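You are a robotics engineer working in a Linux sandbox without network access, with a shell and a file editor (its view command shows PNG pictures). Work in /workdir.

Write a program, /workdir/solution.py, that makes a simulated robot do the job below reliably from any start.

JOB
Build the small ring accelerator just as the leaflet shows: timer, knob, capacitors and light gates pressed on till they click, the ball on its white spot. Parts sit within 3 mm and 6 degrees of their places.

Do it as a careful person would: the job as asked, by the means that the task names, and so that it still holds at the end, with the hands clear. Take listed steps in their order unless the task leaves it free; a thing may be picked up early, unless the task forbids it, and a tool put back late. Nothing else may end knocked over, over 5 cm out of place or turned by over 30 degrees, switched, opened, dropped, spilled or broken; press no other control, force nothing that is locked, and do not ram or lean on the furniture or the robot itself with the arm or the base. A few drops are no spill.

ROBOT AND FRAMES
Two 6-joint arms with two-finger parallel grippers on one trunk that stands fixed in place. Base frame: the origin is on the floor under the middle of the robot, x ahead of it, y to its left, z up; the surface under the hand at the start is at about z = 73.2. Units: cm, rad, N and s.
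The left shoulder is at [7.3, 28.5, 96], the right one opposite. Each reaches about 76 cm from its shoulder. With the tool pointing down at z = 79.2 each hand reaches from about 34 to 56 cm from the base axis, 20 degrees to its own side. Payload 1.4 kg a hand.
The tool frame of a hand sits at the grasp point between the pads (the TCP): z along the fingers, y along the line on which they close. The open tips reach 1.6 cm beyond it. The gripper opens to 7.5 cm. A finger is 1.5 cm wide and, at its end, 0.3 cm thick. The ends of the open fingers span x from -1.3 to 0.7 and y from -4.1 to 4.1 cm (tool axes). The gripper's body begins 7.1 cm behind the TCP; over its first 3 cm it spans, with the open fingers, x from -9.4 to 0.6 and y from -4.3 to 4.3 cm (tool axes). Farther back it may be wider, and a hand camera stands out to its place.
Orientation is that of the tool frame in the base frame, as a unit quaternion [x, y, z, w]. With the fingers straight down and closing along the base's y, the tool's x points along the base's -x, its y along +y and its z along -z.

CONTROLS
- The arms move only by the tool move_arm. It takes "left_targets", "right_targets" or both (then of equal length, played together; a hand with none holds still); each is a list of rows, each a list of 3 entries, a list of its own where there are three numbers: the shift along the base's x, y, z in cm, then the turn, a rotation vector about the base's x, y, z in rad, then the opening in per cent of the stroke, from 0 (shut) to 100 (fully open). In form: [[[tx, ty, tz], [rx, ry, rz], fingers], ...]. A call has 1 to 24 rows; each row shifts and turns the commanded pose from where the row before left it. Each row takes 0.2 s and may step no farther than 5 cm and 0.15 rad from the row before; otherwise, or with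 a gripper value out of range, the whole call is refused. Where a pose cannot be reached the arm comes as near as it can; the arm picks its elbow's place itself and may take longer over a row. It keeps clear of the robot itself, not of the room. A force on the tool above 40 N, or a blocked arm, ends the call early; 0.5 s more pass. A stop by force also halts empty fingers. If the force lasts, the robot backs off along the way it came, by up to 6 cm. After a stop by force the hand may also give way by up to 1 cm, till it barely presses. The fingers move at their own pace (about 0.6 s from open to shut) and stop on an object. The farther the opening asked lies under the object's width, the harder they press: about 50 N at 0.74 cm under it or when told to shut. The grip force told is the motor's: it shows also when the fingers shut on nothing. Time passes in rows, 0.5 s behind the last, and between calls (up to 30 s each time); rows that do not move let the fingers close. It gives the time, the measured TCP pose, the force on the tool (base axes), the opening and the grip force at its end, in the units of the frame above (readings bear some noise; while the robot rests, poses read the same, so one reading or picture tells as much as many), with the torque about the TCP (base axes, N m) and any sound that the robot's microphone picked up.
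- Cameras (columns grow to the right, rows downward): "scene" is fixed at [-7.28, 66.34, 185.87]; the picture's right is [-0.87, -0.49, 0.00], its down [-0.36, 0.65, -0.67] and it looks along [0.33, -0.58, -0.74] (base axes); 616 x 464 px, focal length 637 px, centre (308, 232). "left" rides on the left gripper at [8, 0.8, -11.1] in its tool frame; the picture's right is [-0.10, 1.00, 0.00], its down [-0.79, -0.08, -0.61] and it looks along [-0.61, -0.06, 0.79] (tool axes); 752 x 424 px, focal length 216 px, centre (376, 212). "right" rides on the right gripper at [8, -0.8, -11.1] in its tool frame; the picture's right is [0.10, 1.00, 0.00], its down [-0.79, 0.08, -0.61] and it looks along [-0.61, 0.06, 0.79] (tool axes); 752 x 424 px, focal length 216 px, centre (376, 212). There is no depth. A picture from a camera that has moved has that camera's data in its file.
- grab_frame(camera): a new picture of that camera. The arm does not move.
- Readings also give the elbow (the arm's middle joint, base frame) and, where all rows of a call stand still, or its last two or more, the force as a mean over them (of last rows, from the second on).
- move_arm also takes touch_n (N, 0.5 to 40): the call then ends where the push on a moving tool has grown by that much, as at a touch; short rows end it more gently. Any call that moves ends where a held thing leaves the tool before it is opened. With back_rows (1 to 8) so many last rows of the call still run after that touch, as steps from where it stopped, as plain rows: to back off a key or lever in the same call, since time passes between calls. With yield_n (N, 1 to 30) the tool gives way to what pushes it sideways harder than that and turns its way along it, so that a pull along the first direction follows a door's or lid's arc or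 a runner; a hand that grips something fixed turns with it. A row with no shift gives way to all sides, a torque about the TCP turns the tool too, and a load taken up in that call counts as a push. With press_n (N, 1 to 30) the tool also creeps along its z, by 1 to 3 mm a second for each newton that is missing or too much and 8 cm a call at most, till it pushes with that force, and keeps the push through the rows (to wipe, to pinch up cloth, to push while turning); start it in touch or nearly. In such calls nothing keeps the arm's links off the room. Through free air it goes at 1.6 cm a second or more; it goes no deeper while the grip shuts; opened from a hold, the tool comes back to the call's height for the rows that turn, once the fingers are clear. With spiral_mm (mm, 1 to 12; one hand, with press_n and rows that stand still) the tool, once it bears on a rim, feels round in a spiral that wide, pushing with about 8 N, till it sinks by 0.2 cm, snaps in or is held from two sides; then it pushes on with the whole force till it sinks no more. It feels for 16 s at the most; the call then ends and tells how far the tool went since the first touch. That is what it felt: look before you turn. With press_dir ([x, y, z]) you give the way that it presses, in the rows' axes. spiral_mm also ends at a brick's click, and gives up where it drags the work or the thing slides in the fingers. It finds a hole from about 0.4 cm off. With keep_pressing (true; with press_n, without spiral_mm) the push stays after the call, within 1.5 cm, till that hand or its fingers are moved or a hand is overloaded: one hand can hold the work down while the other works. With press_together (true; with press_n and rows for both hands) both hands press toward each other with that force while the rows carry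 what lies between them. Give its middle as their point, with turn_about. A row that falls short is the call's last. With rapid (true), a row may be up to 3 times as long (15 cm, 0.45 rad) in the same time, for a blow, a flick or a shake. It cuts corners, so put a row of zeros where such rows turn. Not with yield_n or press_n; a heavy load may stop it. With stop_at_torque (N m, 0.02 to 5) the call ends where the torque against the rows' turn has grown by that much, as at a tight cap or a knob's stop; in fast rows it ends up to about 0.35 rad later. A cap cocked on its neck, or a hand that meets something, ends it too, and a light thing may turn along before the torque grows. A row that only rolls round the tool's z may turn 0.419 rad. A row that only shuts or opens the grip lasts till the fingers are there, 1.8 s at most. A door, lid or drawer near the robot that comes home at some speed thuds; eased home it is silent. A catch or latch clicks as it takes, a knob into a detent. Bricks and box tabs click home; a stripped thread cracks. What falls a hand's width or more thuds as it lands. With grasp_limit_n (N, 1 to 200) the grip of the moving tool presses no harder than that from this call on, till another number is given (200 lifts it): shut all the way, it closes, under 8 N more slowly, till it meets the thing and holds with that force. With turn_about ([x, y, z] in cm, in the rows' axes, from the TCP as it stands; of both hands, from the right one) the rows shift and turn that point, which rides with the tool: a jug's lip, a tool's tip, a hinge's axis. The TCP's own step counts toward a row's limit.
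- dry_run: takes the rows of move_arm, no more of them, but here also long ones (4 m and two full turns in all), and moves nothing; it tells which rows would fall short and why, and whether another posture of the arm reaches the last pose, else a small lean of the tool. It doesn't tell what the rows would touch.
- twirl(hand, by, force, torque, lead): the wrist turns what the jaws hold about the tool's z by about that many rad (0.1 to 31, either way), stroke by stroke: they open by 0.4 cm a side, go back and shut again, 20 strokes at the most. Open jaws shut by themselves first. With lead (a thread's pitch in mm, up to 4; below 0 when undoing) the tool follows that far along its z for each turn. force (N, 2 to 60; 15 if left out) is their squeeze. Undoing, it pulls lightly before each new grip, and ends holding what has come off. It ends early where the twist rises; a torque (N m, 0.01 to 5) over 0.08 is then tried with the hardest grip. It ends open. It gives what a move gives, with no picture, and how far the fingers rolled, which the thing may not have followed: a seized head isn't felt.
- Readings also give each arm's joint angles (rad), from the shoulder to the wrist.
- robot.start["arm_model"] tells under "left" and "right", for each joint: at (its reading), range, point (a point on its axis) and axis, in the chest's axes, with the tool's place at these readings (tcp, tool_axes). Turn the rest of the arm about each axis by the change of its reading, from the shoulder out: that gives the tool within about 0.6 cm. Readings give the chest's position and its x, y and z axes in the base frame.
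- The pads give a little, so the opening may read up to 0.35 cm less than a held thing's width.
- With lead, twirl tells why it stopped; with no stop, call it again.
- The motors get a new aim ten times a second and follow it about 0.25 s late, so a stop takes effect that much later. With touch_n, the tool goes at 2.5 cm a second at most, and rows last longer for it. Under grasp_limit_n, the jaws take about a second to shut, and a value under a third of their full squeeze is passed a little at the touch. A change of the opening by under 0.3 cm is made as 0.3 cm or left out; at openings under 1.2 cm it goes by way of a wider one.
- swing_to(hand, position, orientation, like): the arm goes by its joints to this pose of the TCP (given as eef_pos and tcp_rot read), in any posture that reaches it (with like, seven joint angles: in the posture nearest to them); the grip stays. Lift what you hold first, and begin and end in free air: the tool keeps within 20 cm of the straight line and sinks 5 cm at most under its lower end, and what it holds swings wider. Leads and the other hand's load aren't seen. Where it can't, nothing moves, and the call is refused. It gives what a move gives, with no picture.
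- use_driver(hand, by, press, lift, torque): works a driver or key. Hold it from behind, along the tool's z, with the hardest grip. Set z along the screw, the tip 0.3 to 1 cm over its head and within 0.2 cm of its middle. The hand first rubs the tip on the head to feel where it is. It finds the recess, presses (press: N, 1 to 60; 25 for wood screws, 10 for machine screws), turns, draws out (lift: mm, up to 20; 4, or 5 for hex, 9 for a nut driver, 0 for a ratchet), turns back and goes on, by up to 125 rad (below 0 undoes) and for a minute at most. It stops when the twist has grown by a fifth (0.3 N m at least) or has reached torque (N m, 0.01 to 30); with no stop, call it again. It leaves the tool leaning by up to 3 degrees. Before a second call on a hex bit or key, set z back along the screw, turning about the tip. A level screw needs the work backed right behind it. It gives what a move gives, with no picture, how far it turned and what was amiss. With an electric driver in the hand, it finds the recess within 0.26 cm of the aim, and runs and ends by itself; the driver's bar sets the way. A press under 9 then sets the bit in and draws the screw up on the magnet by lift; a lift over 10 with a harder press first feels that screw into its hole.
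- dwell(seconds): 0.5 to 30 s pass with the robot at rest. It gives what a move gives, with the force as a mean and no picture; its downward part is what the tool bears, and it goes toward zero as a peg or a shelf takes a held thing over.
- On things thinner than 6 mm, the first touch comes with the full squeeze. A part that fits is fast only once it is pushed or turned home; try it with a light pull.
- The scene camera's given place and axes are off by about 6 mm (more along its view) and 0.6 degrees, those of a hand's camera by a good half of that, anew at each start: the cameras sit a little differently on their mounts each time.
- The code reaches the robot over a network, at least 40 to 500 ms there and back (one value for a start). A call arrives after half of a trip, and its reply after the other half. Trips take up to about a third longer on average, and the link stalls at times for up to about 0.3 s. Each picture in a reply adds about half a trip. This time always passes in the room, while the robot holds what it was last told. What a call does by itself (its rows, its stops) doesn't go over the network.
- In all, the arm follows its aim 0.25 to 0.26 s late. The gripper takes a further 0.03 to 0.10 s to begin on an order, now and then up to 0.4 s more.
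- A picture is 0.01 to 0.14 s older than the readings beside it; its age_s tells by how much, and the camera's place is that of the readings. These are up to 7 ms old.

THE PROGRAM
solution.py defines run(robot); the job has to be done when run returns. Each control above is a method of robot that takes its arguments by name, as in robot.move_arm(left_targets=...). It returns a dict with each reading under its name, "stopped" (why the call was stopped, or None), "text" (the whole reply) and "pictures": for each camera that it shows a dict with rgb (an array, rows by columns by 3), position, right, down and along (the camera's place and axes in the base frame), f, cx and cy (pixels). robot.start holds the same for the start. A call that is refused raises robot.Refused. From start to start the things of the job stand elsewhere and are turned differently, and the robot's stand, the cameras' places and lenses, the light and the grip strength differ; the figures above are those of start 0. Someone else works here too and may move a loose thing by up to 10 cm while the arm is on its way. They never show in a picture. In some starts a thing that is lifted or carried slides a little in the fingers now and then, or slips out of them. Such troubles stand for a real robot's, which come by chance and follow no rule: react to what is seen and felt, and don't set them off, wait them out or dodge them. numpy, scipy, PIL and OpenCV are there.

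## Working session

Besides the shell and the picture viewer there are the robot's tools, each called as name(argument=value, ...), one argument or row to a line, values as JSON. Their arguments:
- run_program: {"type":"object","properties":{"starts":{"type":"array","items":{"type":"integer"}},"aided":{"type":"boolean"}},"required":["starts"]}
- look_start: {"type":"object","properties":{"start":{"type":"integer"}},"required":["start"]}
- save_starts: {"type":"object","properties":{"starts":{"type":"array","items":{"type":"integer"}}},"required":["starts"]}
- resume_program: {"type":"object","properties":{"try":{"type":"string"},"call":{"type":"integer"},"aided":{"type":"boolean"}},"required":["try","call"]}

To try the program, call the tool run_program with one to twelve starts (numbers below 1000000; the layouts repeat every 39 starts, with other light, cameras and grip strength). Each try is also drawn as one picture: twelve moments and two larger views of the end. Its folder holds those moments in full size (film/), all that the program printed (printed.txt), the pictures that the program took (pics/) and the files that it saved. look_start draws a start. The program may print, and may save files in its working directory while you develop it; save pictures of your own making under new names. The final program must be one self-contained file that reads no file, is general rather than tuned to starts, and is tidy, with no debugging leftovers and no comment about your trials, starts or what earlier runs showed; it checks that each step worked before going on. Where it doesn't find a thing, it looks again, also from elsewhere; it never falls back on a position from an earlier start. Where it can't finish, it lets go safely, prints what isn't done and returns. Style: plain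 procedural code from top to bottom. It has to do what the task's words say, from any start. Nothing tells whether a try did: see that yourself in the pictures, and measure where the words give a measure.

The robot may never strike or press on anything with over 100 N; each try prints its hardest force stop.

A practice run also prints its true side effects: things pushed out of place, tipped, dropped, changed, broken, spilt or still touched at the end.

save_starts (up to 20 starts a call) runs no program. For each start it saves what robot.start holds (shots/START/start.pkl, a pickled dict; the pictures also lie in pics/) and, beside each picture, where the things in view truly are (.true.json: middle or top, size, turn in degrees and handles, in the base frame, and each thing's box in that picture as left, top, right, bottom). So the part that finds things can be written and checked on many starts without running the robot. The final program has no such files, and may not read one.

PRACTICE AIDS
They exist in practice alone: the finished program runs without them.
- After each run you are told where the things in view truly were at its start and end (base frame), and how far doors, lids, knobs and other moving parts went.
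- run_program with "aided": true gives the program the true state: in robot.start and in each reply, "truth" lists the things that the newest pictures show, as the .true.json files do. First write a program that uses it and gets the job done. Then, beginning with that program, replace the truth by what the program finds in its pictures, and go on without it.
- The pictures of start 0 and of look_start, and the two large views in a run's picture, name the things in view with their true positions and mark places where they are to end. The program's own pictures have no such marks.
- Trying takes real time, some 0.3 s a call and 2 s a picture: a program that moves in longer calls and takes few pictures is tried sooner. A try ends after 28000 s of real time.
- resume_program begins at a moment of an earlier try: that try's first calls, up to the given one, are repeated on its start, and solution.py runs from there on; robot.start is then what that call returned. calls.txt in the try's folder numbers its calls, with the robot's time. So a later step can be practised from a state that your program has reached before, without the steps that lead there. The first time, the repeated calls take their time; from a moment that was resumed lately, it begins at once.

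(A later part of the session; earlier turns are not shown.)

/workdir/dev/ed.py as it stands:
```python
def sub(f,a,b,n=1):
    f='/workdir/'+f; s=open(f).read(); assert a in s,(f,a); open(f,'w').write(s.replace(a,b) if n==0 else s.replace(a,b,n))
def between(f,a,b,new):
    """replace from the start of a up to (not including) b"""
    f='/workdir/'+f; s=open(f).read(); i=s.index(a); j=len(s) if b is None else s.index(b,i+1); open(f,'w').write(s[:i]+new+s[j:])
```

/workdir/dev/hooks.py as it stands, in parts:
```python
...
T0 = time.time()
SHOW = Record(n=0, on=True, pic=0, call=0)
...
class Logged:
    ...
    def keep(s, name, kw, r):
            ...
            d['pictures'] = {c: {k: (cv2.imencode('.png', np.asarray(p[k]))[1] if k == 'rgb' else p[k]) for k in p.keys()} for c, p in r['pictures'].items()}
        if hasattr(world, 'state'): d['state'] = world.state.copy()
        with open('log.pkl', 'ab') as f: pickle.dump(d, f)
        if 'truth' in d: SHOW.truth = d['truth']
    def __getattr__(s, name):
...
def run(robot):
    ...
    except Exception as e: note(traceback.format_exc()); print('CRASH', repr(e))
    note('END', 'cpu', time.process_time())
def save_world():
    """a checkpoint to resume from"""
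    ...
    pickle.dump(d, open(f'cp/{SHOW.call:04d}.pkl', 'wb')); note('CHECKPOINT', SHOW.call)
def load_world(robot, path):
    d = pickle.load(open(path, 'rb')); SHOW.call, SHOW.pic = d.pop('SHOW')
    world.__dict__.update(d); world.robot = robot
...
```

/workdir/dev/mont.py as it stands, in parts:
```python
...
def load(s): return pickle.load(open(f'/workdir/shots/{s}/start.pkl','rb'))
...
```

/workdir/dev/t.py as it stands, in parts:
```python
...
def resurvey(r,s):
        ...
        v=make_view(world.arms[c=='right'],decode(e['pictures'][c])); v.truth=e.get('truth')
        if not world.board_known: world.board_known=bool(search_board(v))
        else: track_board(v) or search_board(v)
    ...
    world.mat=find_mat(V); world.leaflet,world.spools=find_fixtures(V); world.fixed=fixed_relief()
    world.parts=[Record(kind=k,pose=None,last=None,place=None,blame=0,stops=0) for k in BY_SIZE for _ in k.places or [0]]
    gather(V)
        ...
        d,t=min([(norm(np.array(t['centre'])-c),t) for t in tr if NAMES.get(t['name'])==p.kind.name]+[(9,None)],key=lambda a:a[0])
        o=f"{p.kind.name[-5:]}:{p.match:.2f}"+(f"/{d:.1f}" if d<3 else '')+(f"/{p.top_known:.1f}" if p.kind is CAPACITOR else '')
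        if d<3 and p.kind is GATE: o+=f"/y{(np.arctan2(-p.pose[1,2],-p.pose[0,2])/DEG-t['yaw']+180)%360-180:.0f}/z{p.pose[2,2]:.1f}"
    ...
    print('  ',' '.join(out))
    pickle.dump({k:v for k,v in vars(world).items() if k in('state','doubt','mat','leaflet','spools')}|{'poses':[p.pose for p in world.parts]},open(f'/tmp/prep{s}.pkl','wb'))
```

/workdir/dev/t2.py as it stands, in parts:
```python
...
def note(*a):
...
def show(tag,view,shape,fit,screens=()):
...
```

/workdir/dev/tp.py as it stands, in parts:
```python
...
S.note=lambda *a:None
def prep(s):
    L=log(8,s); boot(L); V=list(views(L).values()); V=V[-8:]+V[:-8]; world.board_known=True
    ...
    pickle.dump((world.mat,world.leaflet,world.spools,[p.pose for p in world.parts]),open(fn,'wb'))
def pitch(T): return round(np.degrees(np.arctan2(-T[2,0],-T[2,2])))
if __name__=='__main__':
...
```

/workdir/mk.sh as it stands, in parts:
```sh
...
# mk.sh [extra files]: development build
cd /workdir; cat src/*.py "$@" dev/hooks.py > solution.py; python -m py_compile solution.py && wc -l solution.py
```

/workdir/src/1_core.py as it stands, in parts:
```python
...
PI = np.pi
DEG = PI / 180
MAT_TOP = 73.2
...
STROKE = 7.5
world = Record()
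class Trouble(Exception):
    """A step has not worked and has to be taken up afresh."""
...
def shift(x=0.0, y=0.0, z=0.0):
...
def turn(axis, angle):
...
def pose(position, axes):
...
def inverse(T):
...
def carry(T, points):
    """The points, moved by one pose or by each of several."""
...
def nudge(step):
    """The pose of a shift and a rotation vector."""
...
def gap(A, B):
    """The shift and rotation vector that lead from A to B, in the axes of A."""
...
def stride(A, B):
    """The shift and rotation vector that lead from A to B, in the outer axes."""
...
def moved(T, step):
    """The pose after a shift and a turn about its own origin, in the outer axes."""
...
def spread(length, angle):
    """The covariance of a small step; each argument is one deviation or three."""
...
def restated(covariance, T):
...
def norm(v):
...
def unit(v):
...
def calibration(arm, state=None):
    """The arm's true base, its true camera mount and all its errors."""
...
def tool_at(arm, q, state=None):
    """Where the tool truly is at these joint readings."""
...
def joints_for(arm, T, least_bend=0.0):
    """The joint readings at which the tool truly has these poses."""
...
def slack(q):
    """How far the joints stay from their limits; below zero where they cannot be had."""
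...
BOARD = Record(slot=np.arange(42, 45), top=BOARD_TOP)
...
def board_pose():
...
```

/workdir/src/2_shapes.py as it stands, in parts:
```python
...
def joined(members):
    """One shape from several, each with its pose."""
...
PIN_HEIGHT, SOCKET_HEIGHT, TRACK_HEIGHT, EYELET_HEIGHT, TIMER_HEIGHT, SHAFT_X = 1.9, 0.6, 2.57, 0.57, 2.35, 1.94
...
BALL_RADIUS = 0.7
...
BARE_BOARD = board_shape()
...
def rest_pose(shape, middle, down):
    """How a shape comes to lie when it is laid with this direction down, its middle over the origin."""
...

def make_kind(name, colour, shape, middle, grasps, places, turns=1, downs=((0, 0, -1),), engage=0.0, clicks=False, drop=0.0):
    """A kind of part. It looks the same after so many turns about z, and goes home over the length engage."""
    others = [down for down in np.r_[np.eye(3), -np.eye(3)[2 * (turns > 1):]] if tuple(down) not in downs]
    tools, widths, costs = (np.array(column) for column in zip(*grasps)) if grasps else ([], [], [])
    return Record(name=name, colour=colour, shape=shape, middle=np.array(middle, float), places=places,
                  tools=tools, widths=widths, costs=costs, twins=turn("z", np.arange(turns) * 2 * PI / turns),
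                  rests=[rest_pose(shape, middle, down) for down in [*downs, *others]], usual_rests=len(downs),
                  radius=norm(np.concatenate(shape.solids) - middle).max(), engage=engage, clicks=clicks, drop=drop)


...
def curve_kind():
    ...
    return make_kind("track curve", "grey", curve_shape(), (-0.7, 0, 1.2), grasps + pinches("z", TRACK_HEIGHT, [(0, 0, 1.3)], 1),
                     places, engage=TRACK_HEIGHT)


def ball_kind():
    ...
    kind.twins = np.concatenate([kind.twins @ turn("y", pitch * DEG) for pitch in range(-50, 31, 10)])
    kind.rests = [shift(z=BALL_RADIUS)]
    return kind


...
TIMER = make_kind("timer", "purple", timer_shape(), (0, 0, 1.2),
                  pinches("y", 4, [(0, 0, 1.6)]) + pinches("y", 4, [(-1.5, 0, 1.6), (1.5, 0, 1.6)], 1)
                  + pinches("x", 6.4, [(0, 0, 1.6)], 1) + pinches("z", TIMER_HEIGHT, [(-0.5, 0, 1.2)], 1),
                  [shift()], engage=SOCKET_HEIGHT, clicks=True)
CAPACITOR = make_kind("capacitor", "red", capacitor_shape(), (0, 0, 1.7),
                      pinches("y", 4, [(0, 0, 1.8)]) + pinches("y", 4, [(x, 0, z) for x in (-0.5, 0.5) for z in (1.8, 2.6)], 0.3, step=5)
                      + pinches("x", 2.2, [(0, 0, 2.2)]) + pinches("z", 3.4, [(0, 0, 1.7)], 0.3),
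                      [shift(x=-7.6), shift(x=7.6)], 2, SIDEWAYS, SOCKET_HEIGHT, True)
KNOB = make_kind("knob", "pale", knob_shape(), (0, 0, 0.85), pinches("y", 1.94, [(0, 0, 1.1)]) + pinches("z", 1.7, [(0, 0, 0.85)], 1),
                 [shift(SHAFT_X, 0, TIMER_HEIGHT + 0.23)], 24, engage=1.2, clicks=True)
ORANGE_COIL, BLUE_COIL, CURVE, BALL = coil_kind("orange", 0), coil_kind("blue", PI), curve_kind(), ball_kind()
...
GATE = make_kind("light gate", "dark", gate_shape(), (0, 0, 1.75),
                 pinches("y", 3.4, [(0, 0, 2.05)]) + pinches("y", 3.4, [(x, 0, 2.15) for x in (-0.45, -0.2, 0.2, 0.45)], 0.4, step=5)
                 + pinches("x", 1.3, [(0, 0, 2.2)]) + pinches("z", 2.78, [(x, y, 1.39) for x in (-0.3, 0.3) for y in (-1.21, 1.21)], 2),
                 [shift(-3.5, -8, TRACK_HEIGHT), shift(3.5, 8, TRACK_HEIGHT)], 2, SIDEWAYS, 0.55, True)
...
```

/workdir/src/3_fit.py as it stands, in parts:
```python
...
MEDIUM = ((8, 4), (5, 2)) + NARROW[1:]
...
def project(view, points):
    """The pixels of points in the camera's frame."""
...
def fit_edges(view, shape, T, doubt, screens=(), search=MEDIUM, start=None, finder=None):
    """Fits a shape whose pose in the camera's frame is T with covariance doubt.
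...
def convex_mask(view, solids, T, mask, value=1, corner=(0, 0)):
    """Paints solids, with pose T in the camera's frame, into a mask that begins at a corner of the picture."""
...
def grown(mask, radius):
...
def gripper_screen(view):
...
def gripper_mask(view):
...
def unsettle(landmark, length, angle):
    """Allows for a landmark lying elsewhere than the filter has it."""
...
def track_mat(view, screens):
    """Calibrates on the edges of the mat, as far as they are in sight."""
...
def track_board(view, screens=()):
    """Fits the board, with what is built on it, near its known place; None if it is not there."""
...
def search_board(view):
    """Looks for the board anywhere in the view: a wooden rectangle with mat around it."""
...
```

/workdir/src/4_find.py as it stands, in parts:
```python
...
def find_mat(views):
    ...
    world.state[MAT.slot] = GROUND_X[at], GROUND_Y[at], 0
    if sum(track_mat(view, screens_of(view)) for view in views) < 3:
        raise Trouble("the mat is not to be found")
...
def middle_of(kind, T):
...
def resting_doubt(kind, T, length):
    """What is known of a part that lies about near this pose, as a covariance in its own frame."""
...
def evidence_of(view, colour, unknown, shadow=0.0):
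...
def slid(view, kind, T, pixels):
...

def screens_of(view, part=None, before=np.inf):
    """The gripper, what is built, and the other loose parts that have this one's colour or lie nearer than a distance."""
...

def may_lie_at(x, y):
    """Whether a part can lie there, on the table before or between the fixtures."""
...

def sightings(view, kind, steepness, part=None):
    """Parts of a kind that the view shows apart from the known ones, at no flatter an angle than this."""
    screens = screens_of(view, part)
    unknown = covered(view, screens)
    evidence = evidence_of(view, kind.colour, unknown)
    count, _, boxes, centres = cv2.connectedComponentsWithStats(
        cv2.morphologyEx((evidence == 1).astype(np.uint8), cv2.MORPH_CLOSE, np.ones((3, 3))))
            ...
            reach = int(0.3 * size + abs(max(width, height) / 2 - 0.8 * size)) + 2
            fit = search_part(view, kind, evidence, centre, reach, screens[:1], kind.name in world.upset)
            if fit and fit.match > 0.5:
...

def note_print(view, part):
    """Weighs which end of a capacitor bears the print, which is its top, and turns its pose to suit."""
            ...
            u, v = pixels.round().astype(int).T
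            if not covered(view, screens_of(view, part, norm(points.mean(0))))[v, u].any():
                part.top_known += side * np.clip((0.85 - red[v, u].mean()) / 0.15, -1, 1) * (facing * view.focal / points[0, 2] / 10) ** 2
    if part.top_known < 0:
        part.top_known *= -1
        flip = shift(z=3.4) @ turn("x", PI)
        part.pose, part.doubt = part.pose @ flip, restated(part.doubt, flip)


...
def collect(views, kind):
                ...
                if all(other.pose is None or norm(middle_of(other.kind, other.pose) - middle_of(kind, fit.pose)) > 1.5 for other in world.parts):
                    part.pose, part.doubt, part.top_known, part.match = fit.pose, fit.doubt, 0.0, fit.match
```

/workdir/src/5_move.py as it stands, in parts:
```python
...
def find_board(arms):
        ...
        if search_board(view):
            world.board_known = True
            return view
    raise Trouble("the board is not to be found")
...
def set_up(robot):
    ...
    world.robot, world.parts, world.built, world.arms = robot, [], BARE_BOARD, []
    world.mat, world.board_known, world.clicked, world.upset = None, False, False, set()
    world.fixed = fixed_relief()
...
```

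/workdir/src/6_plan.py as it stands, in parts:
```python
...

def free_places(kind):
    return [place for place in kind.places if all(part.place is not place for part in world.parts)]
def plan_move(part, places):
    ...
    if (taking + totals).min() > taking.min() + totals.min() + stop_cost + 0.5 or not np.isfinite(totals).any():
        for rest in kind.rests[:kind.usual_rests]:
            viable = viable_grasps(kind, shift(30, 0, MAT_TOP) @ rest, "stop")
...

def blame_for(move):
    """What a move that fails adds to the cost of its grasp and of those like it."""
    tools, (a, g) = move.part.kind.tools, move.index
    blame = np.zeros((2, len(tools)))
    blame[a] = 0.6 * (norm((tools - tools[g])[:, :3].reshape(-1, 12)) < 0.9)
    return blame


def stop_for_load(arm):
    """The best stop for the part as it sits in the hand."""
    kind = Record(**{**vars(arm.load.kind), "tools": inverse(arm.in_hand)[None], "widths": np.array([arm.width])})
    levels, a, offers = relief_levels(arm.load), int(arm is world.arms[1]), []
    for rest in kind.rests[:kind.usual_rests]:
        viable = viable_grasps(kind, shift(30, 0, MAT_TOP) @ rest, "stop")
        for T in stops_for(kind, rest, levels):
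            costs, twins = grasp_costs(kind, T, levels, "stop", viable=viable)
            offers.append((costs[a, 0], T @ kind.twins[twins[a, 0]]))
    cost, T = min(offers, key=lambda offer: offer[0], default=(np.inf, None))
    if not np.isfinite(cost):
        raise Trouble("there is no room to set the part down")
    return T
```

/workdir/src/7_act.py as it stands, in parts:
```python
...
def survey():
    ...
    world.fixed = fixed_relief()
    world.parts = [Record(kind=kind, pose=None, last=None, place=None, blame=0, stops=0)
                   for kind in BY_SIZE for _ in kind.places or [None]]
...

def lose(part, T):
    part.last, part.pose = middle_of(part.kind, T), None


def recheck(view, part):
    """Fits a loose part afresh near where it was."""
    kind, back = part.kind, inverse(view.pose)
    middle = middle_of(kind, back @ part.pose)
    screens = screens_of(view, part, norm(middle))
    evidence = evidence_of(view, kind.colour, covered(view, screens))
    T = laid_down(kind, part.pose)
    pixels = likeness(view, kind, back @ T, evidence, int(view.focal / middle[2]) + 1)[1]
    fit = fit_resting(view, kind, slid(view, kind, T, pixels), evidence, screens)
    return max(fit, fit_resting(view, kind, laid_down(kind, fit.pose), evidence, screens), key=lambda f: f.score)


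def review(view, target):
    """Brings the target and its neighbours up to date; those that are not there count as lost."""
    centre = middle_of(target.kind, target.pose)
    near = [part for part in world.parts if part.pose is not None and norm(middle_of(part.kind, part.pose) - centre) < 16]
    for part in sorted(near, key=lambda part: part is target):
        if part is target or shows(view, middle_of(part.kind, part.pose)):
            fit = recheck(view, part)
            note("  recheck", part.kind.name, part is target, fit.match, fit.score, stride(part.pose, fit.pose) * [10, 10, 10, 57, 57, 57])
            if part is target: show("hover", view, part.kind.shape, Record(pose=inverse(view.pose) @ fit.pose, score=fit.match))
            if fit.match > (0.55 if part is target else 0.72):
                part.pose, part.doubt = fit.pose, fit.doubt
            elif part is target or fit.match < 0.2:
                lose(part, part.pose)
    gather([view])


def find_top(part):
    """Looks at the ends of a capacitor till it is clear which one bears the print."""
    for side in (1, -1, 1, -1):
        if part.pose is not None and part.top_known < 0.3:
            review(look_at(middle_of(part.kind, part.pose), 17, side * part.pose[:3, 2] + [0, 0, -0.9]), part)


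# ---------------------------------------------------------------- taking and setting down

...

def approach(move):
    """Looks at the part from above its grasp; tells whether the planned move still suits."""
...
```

```bash
cd /workdir/dev && cat > e1.py <<'E'
from ed import *
between('src/4_find.py','def screens_of(','def may_lie_at(','''def surroundings(view, part=None, built=True):
    """The kinds of the parts other than this one, each with its pose in the camera's frame."""
    poses = [board_pose() @ other.place if built and other.place is not None else
             tool_at(view.arm, view.q) @ view.arm.in_hand if other is view.arm.load else other.pose for other in world.parts]
    return [(other.kind, inverse(view.pose) @ T) for other, T in zip(world.parts, poses) if other is not part and T is not None]


def screens_of(view, parts):
    """The gripper, the board and these parts, as shapes with poses in the camera's frame."""
    return [gripper_screen(view), (BARE_BOARD, inverse(view.pose) @ board_pose())] + [(kind.shape, T) for kind, T in parts]


def covered(view, parts, colour=None, before=np.inf):
    """The pixels hidden by the gripper, the board's fittings, and parts that have this colour or lie nearer than a distance."""
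    mask = np.zeros(view.size[::-1], np.uint8)
    convex_mask(view, BARE_BOARD.solids[1:], inverse(view.pose) @ board_pose(), mask)
    for kind, T in parts:
        convex_mask(view, [s for s in kind.shape.solids if kind.colour == colour or norm(carry(T, s).mean(0)) < before], T, mask)
    return (grown(mask, 2) > 0) | gripper_mask(view)


def setting(view, part, T, shadow=0.0):
    """For a part near pose T in the camera's frame: the evidence of its colour, and the screens that may hide it."""
    kind, middle = part.kind, middle_of(part.kind, T)
    near = [(other, at) for other, at in surroundings(view, part)
            if norm(np.cross(middle_of(other, at), unit(middle))) < other.radius + 2 * kind.radius + 1]
    return evidence_of(view, kind.colour, covered(view, near, kind.colour, norm(middle)), shadow), screens_of(view, near)


def refit(view, part, T, tight, wide, starts):
    """Fits a part within a tight covariance of pose T in the camera's frame, unless it has clearly shifted."""
    evidence, screens = setting(view, part, T, 0.5)
    kept = fit_edges(view, part.kind.shape, T, tight, screens, MEDIUM[1:], starts[0])
    kept = rated(view, part.kind, kept, tight, evidence)
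    free = max((fit_part(view, part.kind, starts[0], wide, evidence, screens, start) for start in starts), key=lambda fit: fit.merit)
    kept.shifted, free.shifted = False, True
    note("   refit", kept.match, kept.score, gap(T, kept.pose) * [10, 10, 10, 57, 57, 57], "free", free.merit - kept.merit, gap(T, free.pose) * [10, 10, 10, 57, 57, 57])
    return free if free.merit > kept.merit + 0.06 else kept


''')
sub('src/4_find.py','track_mat(view, screens_of(view))','track_mat(view, screens_of(view, []))')
sub('src/4_find.py','''def sightings(view, kind, steepness, part=None):''','''def sightings(view, kind, steepness):''')
sub('src/4_find.py','''    screens = screens_of(view, part)
    unknown = covered(view, screens)
    evidence = evidence_of(view, kind.colour, unknown)
''','''    evidence = evidence_of(view, kind.colour, covered(view, surroundings(view)))
''')
sub('src/4_find.py','reach, screens[:1], kind.name in world.upset)','reach, [gripper_screen(view)], kind.name in world.upset)')
sub('src/4_find.py','covered(view, screens_of(view, part, norm(points.mean(0))))[v, u].any()','covered(view, surroundings(view, part), "red", norm(points.mean(0)))[v, u].any()')
sub('src/4_find.py','''        part.top_known *= -1
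        flip = shift(z=3.4) @ turn("x", PI)
        part.pose, part.doubt = part.pose @ flip, restated(part.doubt, flip)
''','''        part.top_known *= -1
        swap_ends(part)
''')
sub('src/4_find.py','def note_print(','''def swap_ends(capacitor):
    flip = shift(z=3.4) @ turn("x", PI)
    capacitor.pose, capacitor.doubt = capacitor.pose @ flip, restated(capacitor.doubt, flip)


def note_print(''')
sub('src/4_find.py','part.pose, part.doubt, part.top_known, part.match = fit.pose, fit.doubt, 0.0, fit.match','part.pose, part.doubt, part.top_known, part.blame = fit.pose, fit.doubt, 0.0, 0\n                    note("found", kind.name, middle_of(kind, fit.pose), fit.match)')

# ---- planning
sub('src/6_plan.py','''def free_places(kind):''','''def rests_of(kind):
    """The ways in which a part may be set down; any will do for a kind that has been upset."""
    return kind.rests if kind.name in world.upset else kind.rests[:kind.usual_rests]


def free_places(kind):''')
sub('src/6_plan.py','for rest in kind.rests[:kind.usual_rests]:','for rest in rests_of(kind):',0)
between('src/6_plan.py','def blame_for','def stop_for_load','''def blame_for(move):
    """What a move that fails adds to the cost of its grasp and of those like it."""
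    kind, (a, g) = move.part.kind, move.index
    unlike = norm(((kind.twins @ kind.tools[g])[:, None] - kind.tools)[..., :3, :].reshape(len(kind.twins), -1, 12)).min(0)
    return np.outer(np.where(np.arange(2) == a, 1, 0.3), np.exp(-unlike ** 2))


def in_the_way(part):
    """The nearest loose part of the kit without which this one could be moved."""
    others = [other for other in world.parts if other is not part and other.pose is not None and other.kind.places]
    for other in sorted(others, key=lambda other: norm(other.pose[:3, 3] - part.pose[:3, 3]))[:4]:
        T, other.pose = other.pose, None
        move = plan_move(part, free_places(part.kind))
        other.pose = T
        if move is not None:
            return other
    return None


''')

# ---- acting
between('src/7_act.py','def lose(','def find_top','''def lose(part, T):
    part.last, part.pose = middle_of(part.kind, T), None


def recheck(view, part, thorough):
    """Fits a loose part afresh near where it was; if thorough, in whichever way it may lie there."""
    kind, back = part.kind, inverse(view.pose)
    middle = middle_of(kind, back @ part.pose)
    evidence, screens = setting(view, part, back @ part.pose)
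    T, reach = laid_down(kind, part.pose), int(view.focal / middle[2]) + 1
    starts = [slid(view, kind, T, likeness(view, kind, back @ T, evidence, reach)[1]), part.pose]
    fit = max((fit_resting(view, kind, start, evidence, screens) for start in starts[:1 + thorough]), key=lambda f: f.merit)
    if thorough:
        other = search_part(view, kind, evidence, project(view, middle), reach, screens, fit.match < 0.62 or kind.name in world.upset)
        if other and other.merit > fit.merit + 0.02:
            return other
    return fit


def update(part, fit):
    """Takes over a new fit, keeping what is known of a capacitor's top."""
    along = part.pose[:3, 2] @ fit.pose[:3, 2]
    part.pose, part.doubt = fit.pose, fit.doubt
    if part.kind is CAPACITOR and along < -0.8:
        swap_ends(part)
    elif along < 0.8:
        part.top_known = 0.0
    if max(rest[2, :3] @ fit.pose[2, :3] for rest in (part.kind.rests[:part.kind.usual_rests] @ part.kind.twins[:, None]).reshape(-1, 4, 4)) < 0.8:
        world.upset.add(part.kind.name)


def review(view, target):
    """Brings the target and its neighbours up to date; those that are not there count as lost."""
    track_mat(view, screens_of(view, surroundings(view)))
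    centre = middle_of(target.kind, target.pose)
    near = [part for part in world.parts if part.pose is not None and norm(middle_of(part.kind, part.pose) - centre) < 16]
    for part in sorted(near, key=lambda part: part is target):
        if part is target or shows(view, middle_of(part.kind, part.pose)):
            fit = recheck(view, part, part is target)
            note("  recheck", part.kind.name, part is target, fit.match, fit.score, stride(part.pose, fit.pose) * [10, 10, 10, 57, 57, 57])
            if part is target: show("hover", view, part.kind.shape, Record(pose=inverse(view.pose) @ fit.pose, score=fit.match))
            if fit.match > (0.55 if part is target else 0.72):
                update(part, fit)
            elif part is target or fit.match < 0.2:
                lose(part, part.pose)
    gather([view])


''')
between('src/7_act.py','def approach(',None,'''def apart(kind, A, B):
    """How far a part with pose A is from pose B or its nearest twin."""
    return min(norm(gap(A, T) * [1, 1, 1, 6, 6, 6]) for T in B @ kind.twins[:24])


def approach(move):
    """Looks at the part from above its grasp; tells whether the planned move still suits."""
    arm, part, before = move.arm, move.part, move.part.pose
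    arm.grip = min(move.width + move.play, STROKE)
    travel(arm, above(arm, part.pose @ move.grasp @ move.skew, 5))
    review(snap(arm), part)
    if part.pose is None:
        return False
    twin = min(part.kind.twins, key=lambda twin: norm(gap(before, part.pose @ twin)[3:]))
    part.pose, part.doubt = part.pose @ twin, restated(part.doubt, inverse(twin))
    T = part.pose @ move.grasp @ move.skew
    room = headroom(widened(relief(part), 0.2), carry(T, hand_cloud(arm, arm.grip)))
    return norm(gap(before, part.pose) * [1, 1, 1, 6, 6, 6]) < 2 and room > 0.02 and slack(joints_for(arm, T)) > -0.05


def take(move):
    """Grips the part and notes how it sits in the hand."""
    arm, part, grasp = move.arm, move.part, move.grasp @ move.skew
    T = part.pose @ grasp
    settle(arm, shift(z=tool_now(arm)[2, 3] - T[2, 3]) @ T, 2, 0.4, 2)
    if lower(arm, T, 0, 0.8):
        ease(arm, arm.free_lag)
        if tool_now(arm)[2, 3] > T[2, 3] + 0.35:
            raise Trouble("the fingers have met something")
    settle(arm, T, 2, 0.2, 2)
    view = snap(arm)
    seen = inverse(view.pose) @ part.pose
    fit = refit(view, part, seen, part.doubt + spread(0.05, 0.3 * DEG), resting_doubt(part.kind, part.pose, 0.4), [seen])
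    show("grasp", view, part.kind.shape, fit)
    if fit.match < 0.35 and fit.score < 0.4:
        raise Trouble("the part is not between the fingers")
    part.pose = view.pose @ fit.pose
    settle(arm, part.pose @ grasp, 2, 0.22, 3)
    set_grip(arm, 0)
    note("  shut", arm.opening, world.reply[arm.name + "_finger_force"], gap(grasp, inverse(part.pose) @ tool_now(arm)) * [10, 10, 10, 57, 57, 57])
    if not holds(arm, move.width):
        set_grip(arm, move.width + move.play)
        raise Trouble("the fingers have not shut on the part")
    # The pads centre the part between them and turn it to lie flat on them.
    offset = gap(move.grasp, inverse(part.pose) @ tool_now(arm)) * [1, 0, 1, 0, 1, 0]
    arm.in_hand = arm.usual_hold = inverse(move.grasp @ nudge(offset))
    loose = spread((0.04, 0.06, 0.04), 2 * DEG) * (1 + 30 * (move.play > PLAY["take"]))
    arm.hold_doubt = fit.doubt + restated(loose, move.grasp @ shift(z=1))
    arm.load, arm.width, arm.origin, part.pose = part, move.width, part.pose, None


def study_load(view):
    """Fits the part in the hand, allowing for it having slid."""
    arm = view.arm
    if not holds(arm, arm.width):
        raise Trouble("the part has left the fingers")
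    mount, pads = calibration(arm)[1], shift(z=1)
    wide = restated(spread((0.4, 0.08, 0.5), np.array([4, 12, 4]) * DEG), inverse(arm.in_hand) @ pads)
    starts = inverse(mount) @ pads @ turn("y", np.array([0, -15, 15]) * DEG) @ inverse(pads) @ arm.in_hand
    fit = refit(view, arm.load, inverse(mount) @ arm.usual_hold, arm.hold_doubt, wide, starts)
    show("hand", view, arm.load.kind.shape, fit)
    arm.in_hand = mount @ fit.pose
    if fit.shifted:
        note("  SLID")
        arm.usual_hold, arm.hold_doubt = arm.in_hand, 2 * fit.doubt


def let_go(arm):
    """Opens the fingers as wide as there is room for, and draws them up."""
    part, T, heights = arm.load, tool_now(arm), widened(relief(), 0.2)
    plays = [play for play in (1.8, 1.3, 0.9) if headroom(heights, carry(T, hand_cloud(arm, arm.width + play))) > 0]
    set_grip(arm, arm.width + max(plays, default=PLAY["place"]))
    part.pose, arm.load = T @ arm.in_hand, None
    rise(arm, 4)


def set_down(arm, end):
    """Sets the part in the hand down on the table."""
    part = arm.load
    travel(arm, above(arm, end @ inverse(arm.in_hand), 2.5))
    view = snap(arm)
    track_mat(view, screens_of(view, surroundings(view)))
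    study_load(view)
    T = end @ inverse(arm.in_hand)
    if not lower(arm, T, 0.6, 0.8):
        settle(arm, shift(z=0.6) @ T, 5, 0.25, 3)
        lower(arm, T, -0.8, 0.3, 0.15)
    ease(arm, arm.free_lag)
    note("  set down", stride(tool_now(arm), T) * [10, 10, 10, 57, 57, 57])
    if tool_now(arm)[2, 3] > T[2, 3] + 0.7:
        raise Trouble("something lies under the part")
    let_go(arm)
    part.pose = laid_down(part.kind, part.pose)
    part.stops += 1


def recover(arm):
    """After trouble, leaves the hand empty and clear of the work."""
    wait(0.5)
    part = arm.load
    for choose in (stop_for_load, lambda arm: arm.origin):
        try:
            if arm.load is not None and holds(arm, arm.width):
                set_down(arm, choose(arm))
        except Trouble as trouble:
            note("TROUBLE in recovery", trouble)
    if arm.load is not None:
        T = tool_now(arm)
        if holds(arm, arm.width):
            glide(arm, shift(z=MAT_TOP - T[2, 3]) @ T, touch_n=8)
            set_grip(arm, arm.width + PLAY["take"])
        world.upset.add(part.kind.name)
        lose(part, T @ arm.in_hand)
        arm.load = None
    if not arm.parked and tool_now(arm)[2, 3] < MAT_TOP + 9:
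        rise(arm, 4)


# ---------------------------------------------------------------- building

def board_in(view):
    """The board's pose as this view shows it."""
    screens = screens_of(view, surroundings(view, built=False))[2:]
    fit = track_board(view, screens)
    if fit is None:
        unsettle(BOARD, 0.4, 1.5 * DEG)
        fit = track_board(view, screens) or search_board(view)
    if fit is None:
        world.board_lost = True
        raise Trouble("the board is not where it was")
    return view.pose @ fit.pose


def sight(move):
    """The tool pose that puts the part in the hand on its place, by a picture of both."""
    view = snap(move.arm)
    study_load(view)
    return board_in(view) @ move.place @ move.twin @ inverse(move.arm.in_hand)


def height_over(arm, T):
    return tool_now(arm)[2, 3] - T[2, 3]


def feel_in(arm, force):
    """Lets the arm feel for the way in with a spiral, and push on when it has found it."""
    ease(arm, arm.free_lag)
    send(arm, [np.zeros(6)] * 2, press_n=force, spiral_mm=4, press_dir=[0, 0, -1])
    arm.aim = moved(stated_tool(arm, arm.q), arm.free_lag)


def press_home(arm, T):
    """Pushes ever harder, keeping the tool upright, till the part clicks."""
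    while not world.clicked and arm.free_lag[2] - lag(arm)[2] < 4.6:
        note("   press", stride(tool_now(arm), T) * [10, 10, 10, 57, 57, 57], "lag", (lag(arm) - arm.free_lag)[:3] * 10, arm.force)
        if height_over(arm, T) < -0.7 or glide(arm, pose(tool_now(arm)[:3, 3] - [0, 0, 0.7], T[:3, :3])):
            break
    note("   pressed", world.clicked, stride(tool_now(arm), T) * [10, 10, 10, 57, 57, 57], arm.force)


def insert(move):
    """Brings the part in the hand onto its place; it is still held afterwards."""
    arm, kind = move.arm, move.part.kind
    size, hover = 0.8 * kind.radius, kind.engage + kind.drop + 0.35
    aside = shift(*move.end[:3, 0] * kind.berth)
    travel(arm, above(arm, move.end @ move.twin @ inverse(arm.in_hand), hover + 1.2))
    T = sight(move)
    settle(arm, aside @ shift(z=hover + 0.9) @ T, size, 0.25, 3)
    world.clicked = False
    for _ in range(4):
        if not lower(arm, aside @ T, hover + 0.2, 0.5):
            T = sight(move)
            settle(arm, aside @ shift(z=hover) @ T, size, 0.07, 6)
            if MODE == 1 and kind.clicks: feel_in(arm, 20); note("  felt", stride(tool_now(arm), T) * [10, 10, 10, 57, 57, 57], world.clicked, arm.force)
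            elif not (kind.berth and lower(arm, aside @ T, kind.engage - 0.5, 0.3)):
                lower(arm, T, -0.6, 0.3, min(kind.engage, PIN_HEIGHT) - 0.4)
        note("  held at", stride(tool_now(arm), T) * [10, 10, 10, 57, 57, 57], world.clicked)
        seated = 0.3 + kind.drop
        if not world.clicked and (max(kind.engage - 0.25, seated) if kind.clicks else seated) < height_over(arm, T) < hover:
            feel_in(arm, 20 if kind.clicks else 9)
            note("  felt", stride(tool_now(arm), T) * [10, 10, 10, 57, 57, 57], world.clicked, arm.force)
        if kind.clicks and height_over(arm, T) < kind.engage - 0.15:
            press_home(arm, T)
        ease(arm, arm.free_lag)
        if world.clicked if kind.clicks else height_over(arm, T) < seated:
            return
        T = sight(move)
        note("  stuck", stride(tool_now(arm), T) * [10, 10, 10, 57, 57, 57])
        if rise(arm, hover + 0.7 - height_over(arm, T)):
            return
    raise Trouble("the part does not go onto its place")


def count_as_built(part, place):
    part.pose, part.place = None, place
    world.built = joined([(BARE_BOARD, shift())] + [(other.kind.shape, other.place) for other in world.parts if other.place is not None])


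def check_seat(view, part, place):
    """Counts the part as built if the view shows it on its place; otherwise it is loose where it lies."""
    T = inverse(view.pose) @ board_in(view) @ place
    fit = refit(view, part, T, spread(0.05, 0.7 * DEG), spread(0.5, 8 * DEG), [T, T @ shift(z=0.6)])
    show("seat", view, part.kind.shape, fit)
    if part.kind.clicks and world.clicked or fit.match > 0.4 and norm(gap(T, fit.pose) * [1, 1, 1, 3, 3, 1]) < 0.35:
        count_as_built(part, place)
        return
    part.pose, part.doubt = view.pose @ fit.pose, fit.doubt
    raise Trouble("the part does not sit on its place")


def perform(move):
    part = move.part
    note("MOVE", part.kind.name, move.arm.name, middle_of(part.kind, part.pose), move.width, move.play, "to", move.end[:3, 3], move.place is not None, move.cost, (part.pose @ move.grasp)[:3, 2])
    if not approach(move):
        return
    part.blame = part.blame + blame_for(move)
    take(move)
    if move.place is None:
        set_down(move.arm, move.end @ move.twin)
    else:
        insert(move)
        let_go(move.arm)
        check_seat(snap(move.arm), part, move.place)
    part.blame = 0


def advance(part):
    """One move toward building a part in."""
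    if part.kind is CAPACITOR:
        find_top(part)
    if part.pose is None:
        return
    move = plan_move(part, free_places(part.kind))
    if move is None:
        other = in_the_way(part)
        move = other and plan_move(other, [])
    if move is None:
        review(look_at(middle_of(part.kind, part.pose), 17), part)
        raise Trouble("no grasp suits the part")
    perform(move)


def loose(kind):
    return [part for part in world.parts if part.kind is kind and part.place is None]


def build(kind):
    """Builds in all parts of a kind, taking each up afresh after trouble."""
    for _ in range(4 + 6 * len(kind.places)):
        if not loose(kind):
            return
        found = [part for part in loose(kind) if part.pose is not None]
        part = min(found, key=lambda part: (part.failures, -part.stops, norm(part.pose[:2, 3] - board_pose()[:2, 3])), default=None)
        try:
            if world.board_lost:
                find_board(world.arms)
            if part is None:
                seek([kind])
                world.upset.update(other.kind.name for other in lost_parts() if other.kind is kind)
            else:
                advance(part)
        except Trouble as trouble:
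            note("TROUBLE", trouble)
            if part is not None:
                part.failures += 1
            for arm in world.arms:
                recover(arm)
        if checkpoint(kind): return
''')
sub('src/7_act.py','''def apart(kind, A, B):
    """How far a part with pose A is from pose B or its nearest twin."""
    return min(norm(gap(A, T) * [1, 1, 1, 6, 6, 6]) for T in B @ kind.twins[:24])


''','')
sub('src/7_act.py','blame=0, stops=0)','blame=0, stops=0, failures=0)')
sub('src/5_move.py','''            world.board_known = True
''','''            world.board_known, world.board_lost = True, False
''')
sub('src/2_shapes.py','engage=0.0, clicks=False, drop=0.0):','engage=0.0, clicks=False, drop=0.0, berth=0.0):')
sub('src/2_shapes.py','''    """A kind of part. It looks the same after so many turns about z, and goes home over the length engage."""''',
'''    """A kind of part.

    It looks the same after so many turns about z and goes home over the length engage. It may be let
    go up to drop above its place, and is kept a berth along its x while it passes its neighbours.
    """''')
sub('src/2_shapes.py','rests=[rest_pose(shape, middle, down) for down in [*downs, *others]], usual','rests=np.array([rest_pose(shape, middle, down) for down in [*downs, *others]]), usual')
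sub('src/2_shapes.py','clicks=clicks, drop=drop)','clicks=clicks, drop=drop, berth=berth)')
sub('src/2_shapes.py','places, engage=TRACK_HEIGHT)','places, engage=TRACK_HEIGHT, berth=0.15)')
sub('src/2_shapes.py','kind.rests = [shift(z=BALL_RADIUS)]','kind.rests = shift(z=[BALL_RADIUS])')
E
python e1.py; cd ..; ./mk.sh dev/t_a.py; grep -n "screens_of\|covered(" src/*.py | cut -c1-150
```

```text
2243 solution.py
src/4_find.py:43:    if sum(track_mat(view, screens_of(view, [])) for view in views) < 3:
src/4_find.py:218:def screens_of(view, parts):
src/4_find.py:223:def covered(view, parts, colour=None, before=np.inf):
src/4_find.py:237:    return evidence_of(view, kind.colour, covered(view, near, kind.colour, norm(middle)), shadow), screens_of(view, near)
src/4_find.py:265:    evidence = evidence_of(view, kind.colour, covered(view, surroundings(view)))
src/4_find.py:318:            if not covered(view, surroundings(view, part), "red", norm(points.mean(0)))[v, u].any():
src/7_act.py:96:    track_mat(view, screens_of(view, surroundings(view)))
src/7_act.py:206:    track_mat(view, screens_of(view, surroundings(view)))
src/7_act.py:247:    screens = screens_of(view, surroundings(view, built=False))[2:]
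```

```bash
cd /workdir/dev && cat > e1.py <<'E'
from ed import *
sub('src/7_act.py','''    if not approach(move):
        return
    part.blame = part.blame + blame_for(move)
''','''    part.blame = part.blame + blame_for(move)
    if not approach(move):
        return
''')
sub('src/5_move.py','world.mat, world.board_known, world.clicked, world.upset = None, False, False, set()','world.mat, world.upset = None, set()\n    world.board_known = world.board_lost = world.clicked = False')
between('dev/hooks.py','def save_world','def load_world','''def world_dict():
    d = {k: v for k, v in world.__dict__.items() if k not in ('robot', 'reply', 'built', 'fixed', 'parts', 'arms')}
    def place(p): return None if p.place is None else [q is p.place for q in p.kind.places].index(True)
    d['parts'] = [{**p.__dict__, 'kind': p.kind.name, 'place': place(p), 'blame': 0} for p in world.parts]
    d['arms'] = [{**a.__dict__, 'load': None if a.load is None else [p is a.load for p in world.parts].index(True)} for a in world.arms]
    d['SHOW'] = (SHOW.call, SHOW.pic)
    return d
def save_world():
    """a checkpoint to resume from"""
    os.makedirs('cp', exist_ok=True)
    pickle.dump(world_dict(), open(f'cp/{SHOW.call:04d}.pkl', 'wb')); note('CHECKPOINT', SHOW.call)
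try: START = int(os.getcwd().split('_start')[-1])
except ValueError: START = 0
CAP = Record(time=1e9, troubles=3)
def checkpoint(kind):
    save_world()
    return time.time() - T0 > CAP.time or sum(p.failures for p in world.parts if p.kind is kind) >= CAP.troubles
def set_up_resume(robot, path):
    load_world(robot, path)
    read_arms(robot.start)
    for arm in world.arms: arm.aim = stated_tool(arm, arm.q)
''')
sub('dev/hooks.py',"d = pickle.load(open(path, 'rb')); SHOW.call","d = pickle.load(open(path, 'rb')) if isinstance(path, str) else dict(path); SHOW.call")
sub('dev/hooks.py',"        if hasattr(world, 'state'): d['state'] = world.state.copy()\n","        if hasattr(world, 'state'): d['state'] = world.state.copy()\n        if name == 'grab_frame': d['world'] = world_dict()\n")
sub('dev/hooks.py',"    note('END', 'cpu', time.process_time())","    import resource; note('END', 'cpu', time.process_time(), 'MB', resource.getrusage(resource.RUSAGE_SELF).ru_maxrss // 1024)")
sub('dev/t.py',"if not world.board_known: world.board_known=bool(search_board(v))","if not world.board_known: world.board_known=bool(search_board(v))")
sub('dev/t.py',"place=None,blame=0,stops=0)","place=None,blame=0,stops=0,failures=0)")
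sub('dev/t.py','''o=f"{p.kind.name[-5:]}:{p.match:.2f}"+''','''o=f"{p.kind.name[-5:]}"+''')
sub('dev/t.py',"pickle.dump({k:v for k,v in vars(world).items() if k in('state','doubt','mat','leaflet','spools')}|{'poses':[p.pose for p in world.parts]},","pickle.dump(S.world_dict(),")
between('dev/tp.py','def prep','def pitch','''def prep(s): S.load_world(None,f'/tmp/prep{s}.pkl')
''')
E
python e1.py; cat > t_a.py <<'E'


def run(robot):
    global MODE
    MODE = START % 2
    CAP.time = 1350
    set_up(robot)
    survey()
    save_world()
    for kind in [TIMER, KNOB, BLUE_COIL, ORANGE_COIL, GATE, BALL]:
        if time.time() - T0 < CAP.time: build(kind)
    for arm in world.arms: park(arm)
E
cd ..; ./mk.sh dev/t_a.py; cd dev; (python t.py 8 0 5 6 7 > /tmp/a.txt 2>&1 & python t.py 8 8 15 16 19 > /tmp/b.txt 2>&1; wait); cat /tmp/a.txt /tmp/b.txt
```

```text
2243 solution.py
0 [ 40.42 -33.84 -92.37  36.54 -34.31   0.37] 11
    coil/0.3  coil/0.2 timer citor/0.0 citor/0.5/1.1 curve/0.2/y0 curve/0.2/y0 curve/0.2/y0 curve/0.1/y1  clip/0.3  clip/0.2  clip/0.3  clip/0.3  clip/0.4  clip/0.4  disc  gate/0.2/y0/z0.0  gate/0.2/y4/z-0.0 knob ball/0.5
5 [ 45.78 -19.82 -89.86  45.69 -19.86  -0.32] 11
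    coil/0.3  coil/0.2 timer citor/0.4/0.8 citor/0.5/1.2 curve/0.3/y0 curve/0.2/y-0 curve/0.2/y-0 curve/0.1/y-0  clip/0.3  clip/0.3  clip/0.4  clip/0.4  clip/0.2  clip/0.4  disc light:MISSING light:MISSING knob ball/0.4
6 [ 35.    -7.3  -93.62  36.43  -9.35   0.21] 9
    coil/0.1  coil/0.2 timer citor/0.3/0.3 citor/1.4 curve/0.2/y1 curve/0.1/y1 curve/0.1/y0 curve/0.2/y1  clip/0.2  clip/0.1  clip/0.1  clip/0.1  clip/0.1  clip/0.2  disc  gate/0.1/y0/z-0.0  gate/0.2/y1/z0.0 knob ball/0.3
7 [ 41.12 -23.79 -93.82  41.34 -24.52   0.05] 9
    coil/0.0  coil/0.1 timer citor/0.8 citor/0.1/1.0 curve/0.1/y1 curve/0.1/y-0 curve/0.1/y0 curve/0.2/y-0  clip/0.2  clip/0.1  clip/0.1  clip/0.1  clip/0.2  clip/0.2  disc  gate/0.1/y1/z-0.0  gate/0.3/y-91/z-0.0 knob ball/0.3
8 [ 31.83  -9.62 -85.25  34.98   0.58  -0.04] 10
    coil/0.2  coil/0.2 timer citor/0.3/0.5 citor/1.0 curve/0.1/y-0 curve/0.1/y-0 curve/0.0/y1 curve/0.1/y-0  clip/0.2  clip/0.2  clip/0.1  clip/0.1  clip/0.2 lock :MISSING  disc  gate/0.2/y0/z-0.0  gate/0.1/y1/z-0.0 knob ball/0.2
15 [ 47.62 -19.05 -89.68  47.04 -19.3    0.21] 10
    coil/0.2  coil/0.1 timer citor/1.1 citor/0.4/1.0 curve/0.3/y0 curve/0.2/y0 curve/0.3/y0 curve/0.1/y-1  clip/0.3  clip/0.2  clip/0.2  clip/0.3  clip/0.2 lock :MISSING  disc  gate/0.2/y-1/z0.0  gate/0.2/y0/z0.0 knob ball/0.2
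16 [44.52  6.11  0.48 45.02 10.29 -0.04] 8
    coil/0.0  coil/0.2 timer citor/0.2 citor/1.0 curve/0.2/y-0 curve/0.2/y-0 curve/0.1/y-0 curve/0.2/y0  clip/0.2  clip/0.2  clip/0.2  clip/0.2  clip/0.2  clip/0.3  disc  gate/0.3/y-1/z0.0  gate/0.3/y-2/z0.0 knob ball/0.3
19 [ 32.91 -29.75 -90.73  35.71 -29.49  -0.  ] 13
    coil/0.7  coil/0.1 timer citor/0.1/1.1 citor/0.3/0.0 curve/0.2/y1 curve/0.2/y0 curve/0.3/y-0 curve/0.2/y-1  clip/0.1  clip/0.2  clip/0.1  clip/0.2  clip/0.2  clip/0.2  disc  gate/0.3/y9/z-0.0 light:MISSING knob ball/0.2
```

```bash
cd /workdir/dev; (python tp.py 0 5 6 7 > /tmp/a.txt 2>&1 & python tp.py 8 15 16 19 > /tmp/b.txt 2>&1; wait); cat /tmp/a.txt /tmp/b.txt | grep -e == -e FAIL -e '\*' -e Error -e line -e ' t ' | cut -c1-220
```

```text
== 0
   t 19
== 5
   curve (41,9) l3.2[0>0]0.8 | (29,14) r3.2[10>10]1.4 | (52,14) l3.2[10>10]3.7 r3.2[-10>-10]0.6 | (68,15) l3.2*[39>40]9.3 r3.2[0>0]0.8
   t 15
== 6
   t 15
== 7
   t 21
== 8
   curve (21,29) l3.2*[0>0]4.4 | (31,30) l3.2[-10>-10]0.7 | (38,38) l3.2[0>0]4.4 r3.2[10>10]1.4 | (47,43) l3.2[-9>-10]4.8 r3.2[0>0]1.8
   t 22
== 15
   curve (34,7) r3.2[-9>-10]0.8 | (56,13) l3.2[20>20]3.2 | (46,31) l3.2[0>0]3.6 r3.2[-10>-10]0.6 | (67,21) l3.2*[50>50]8.2 r3.2[0>0]0.8
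    gate (51,-52) r3.4[49>-40]5.6 r3.4[0>0]1.1 | (69,-65) FAIL
   t 14
== 16
   t 23
== 19
   t 21
```

```bash
cd /workdir; free -m | head -2; (for i in $(seq 1 100); do free -m | awk 'NR==2{printf "%s ", $7}'; sleep 15; done > /tmp/mem.txt 2>&1 &) ; echo ok
```

```text
               total        used        free      shared  buff/cache   available
Mem:            3984         354        3416          13         437        3630
ok
```

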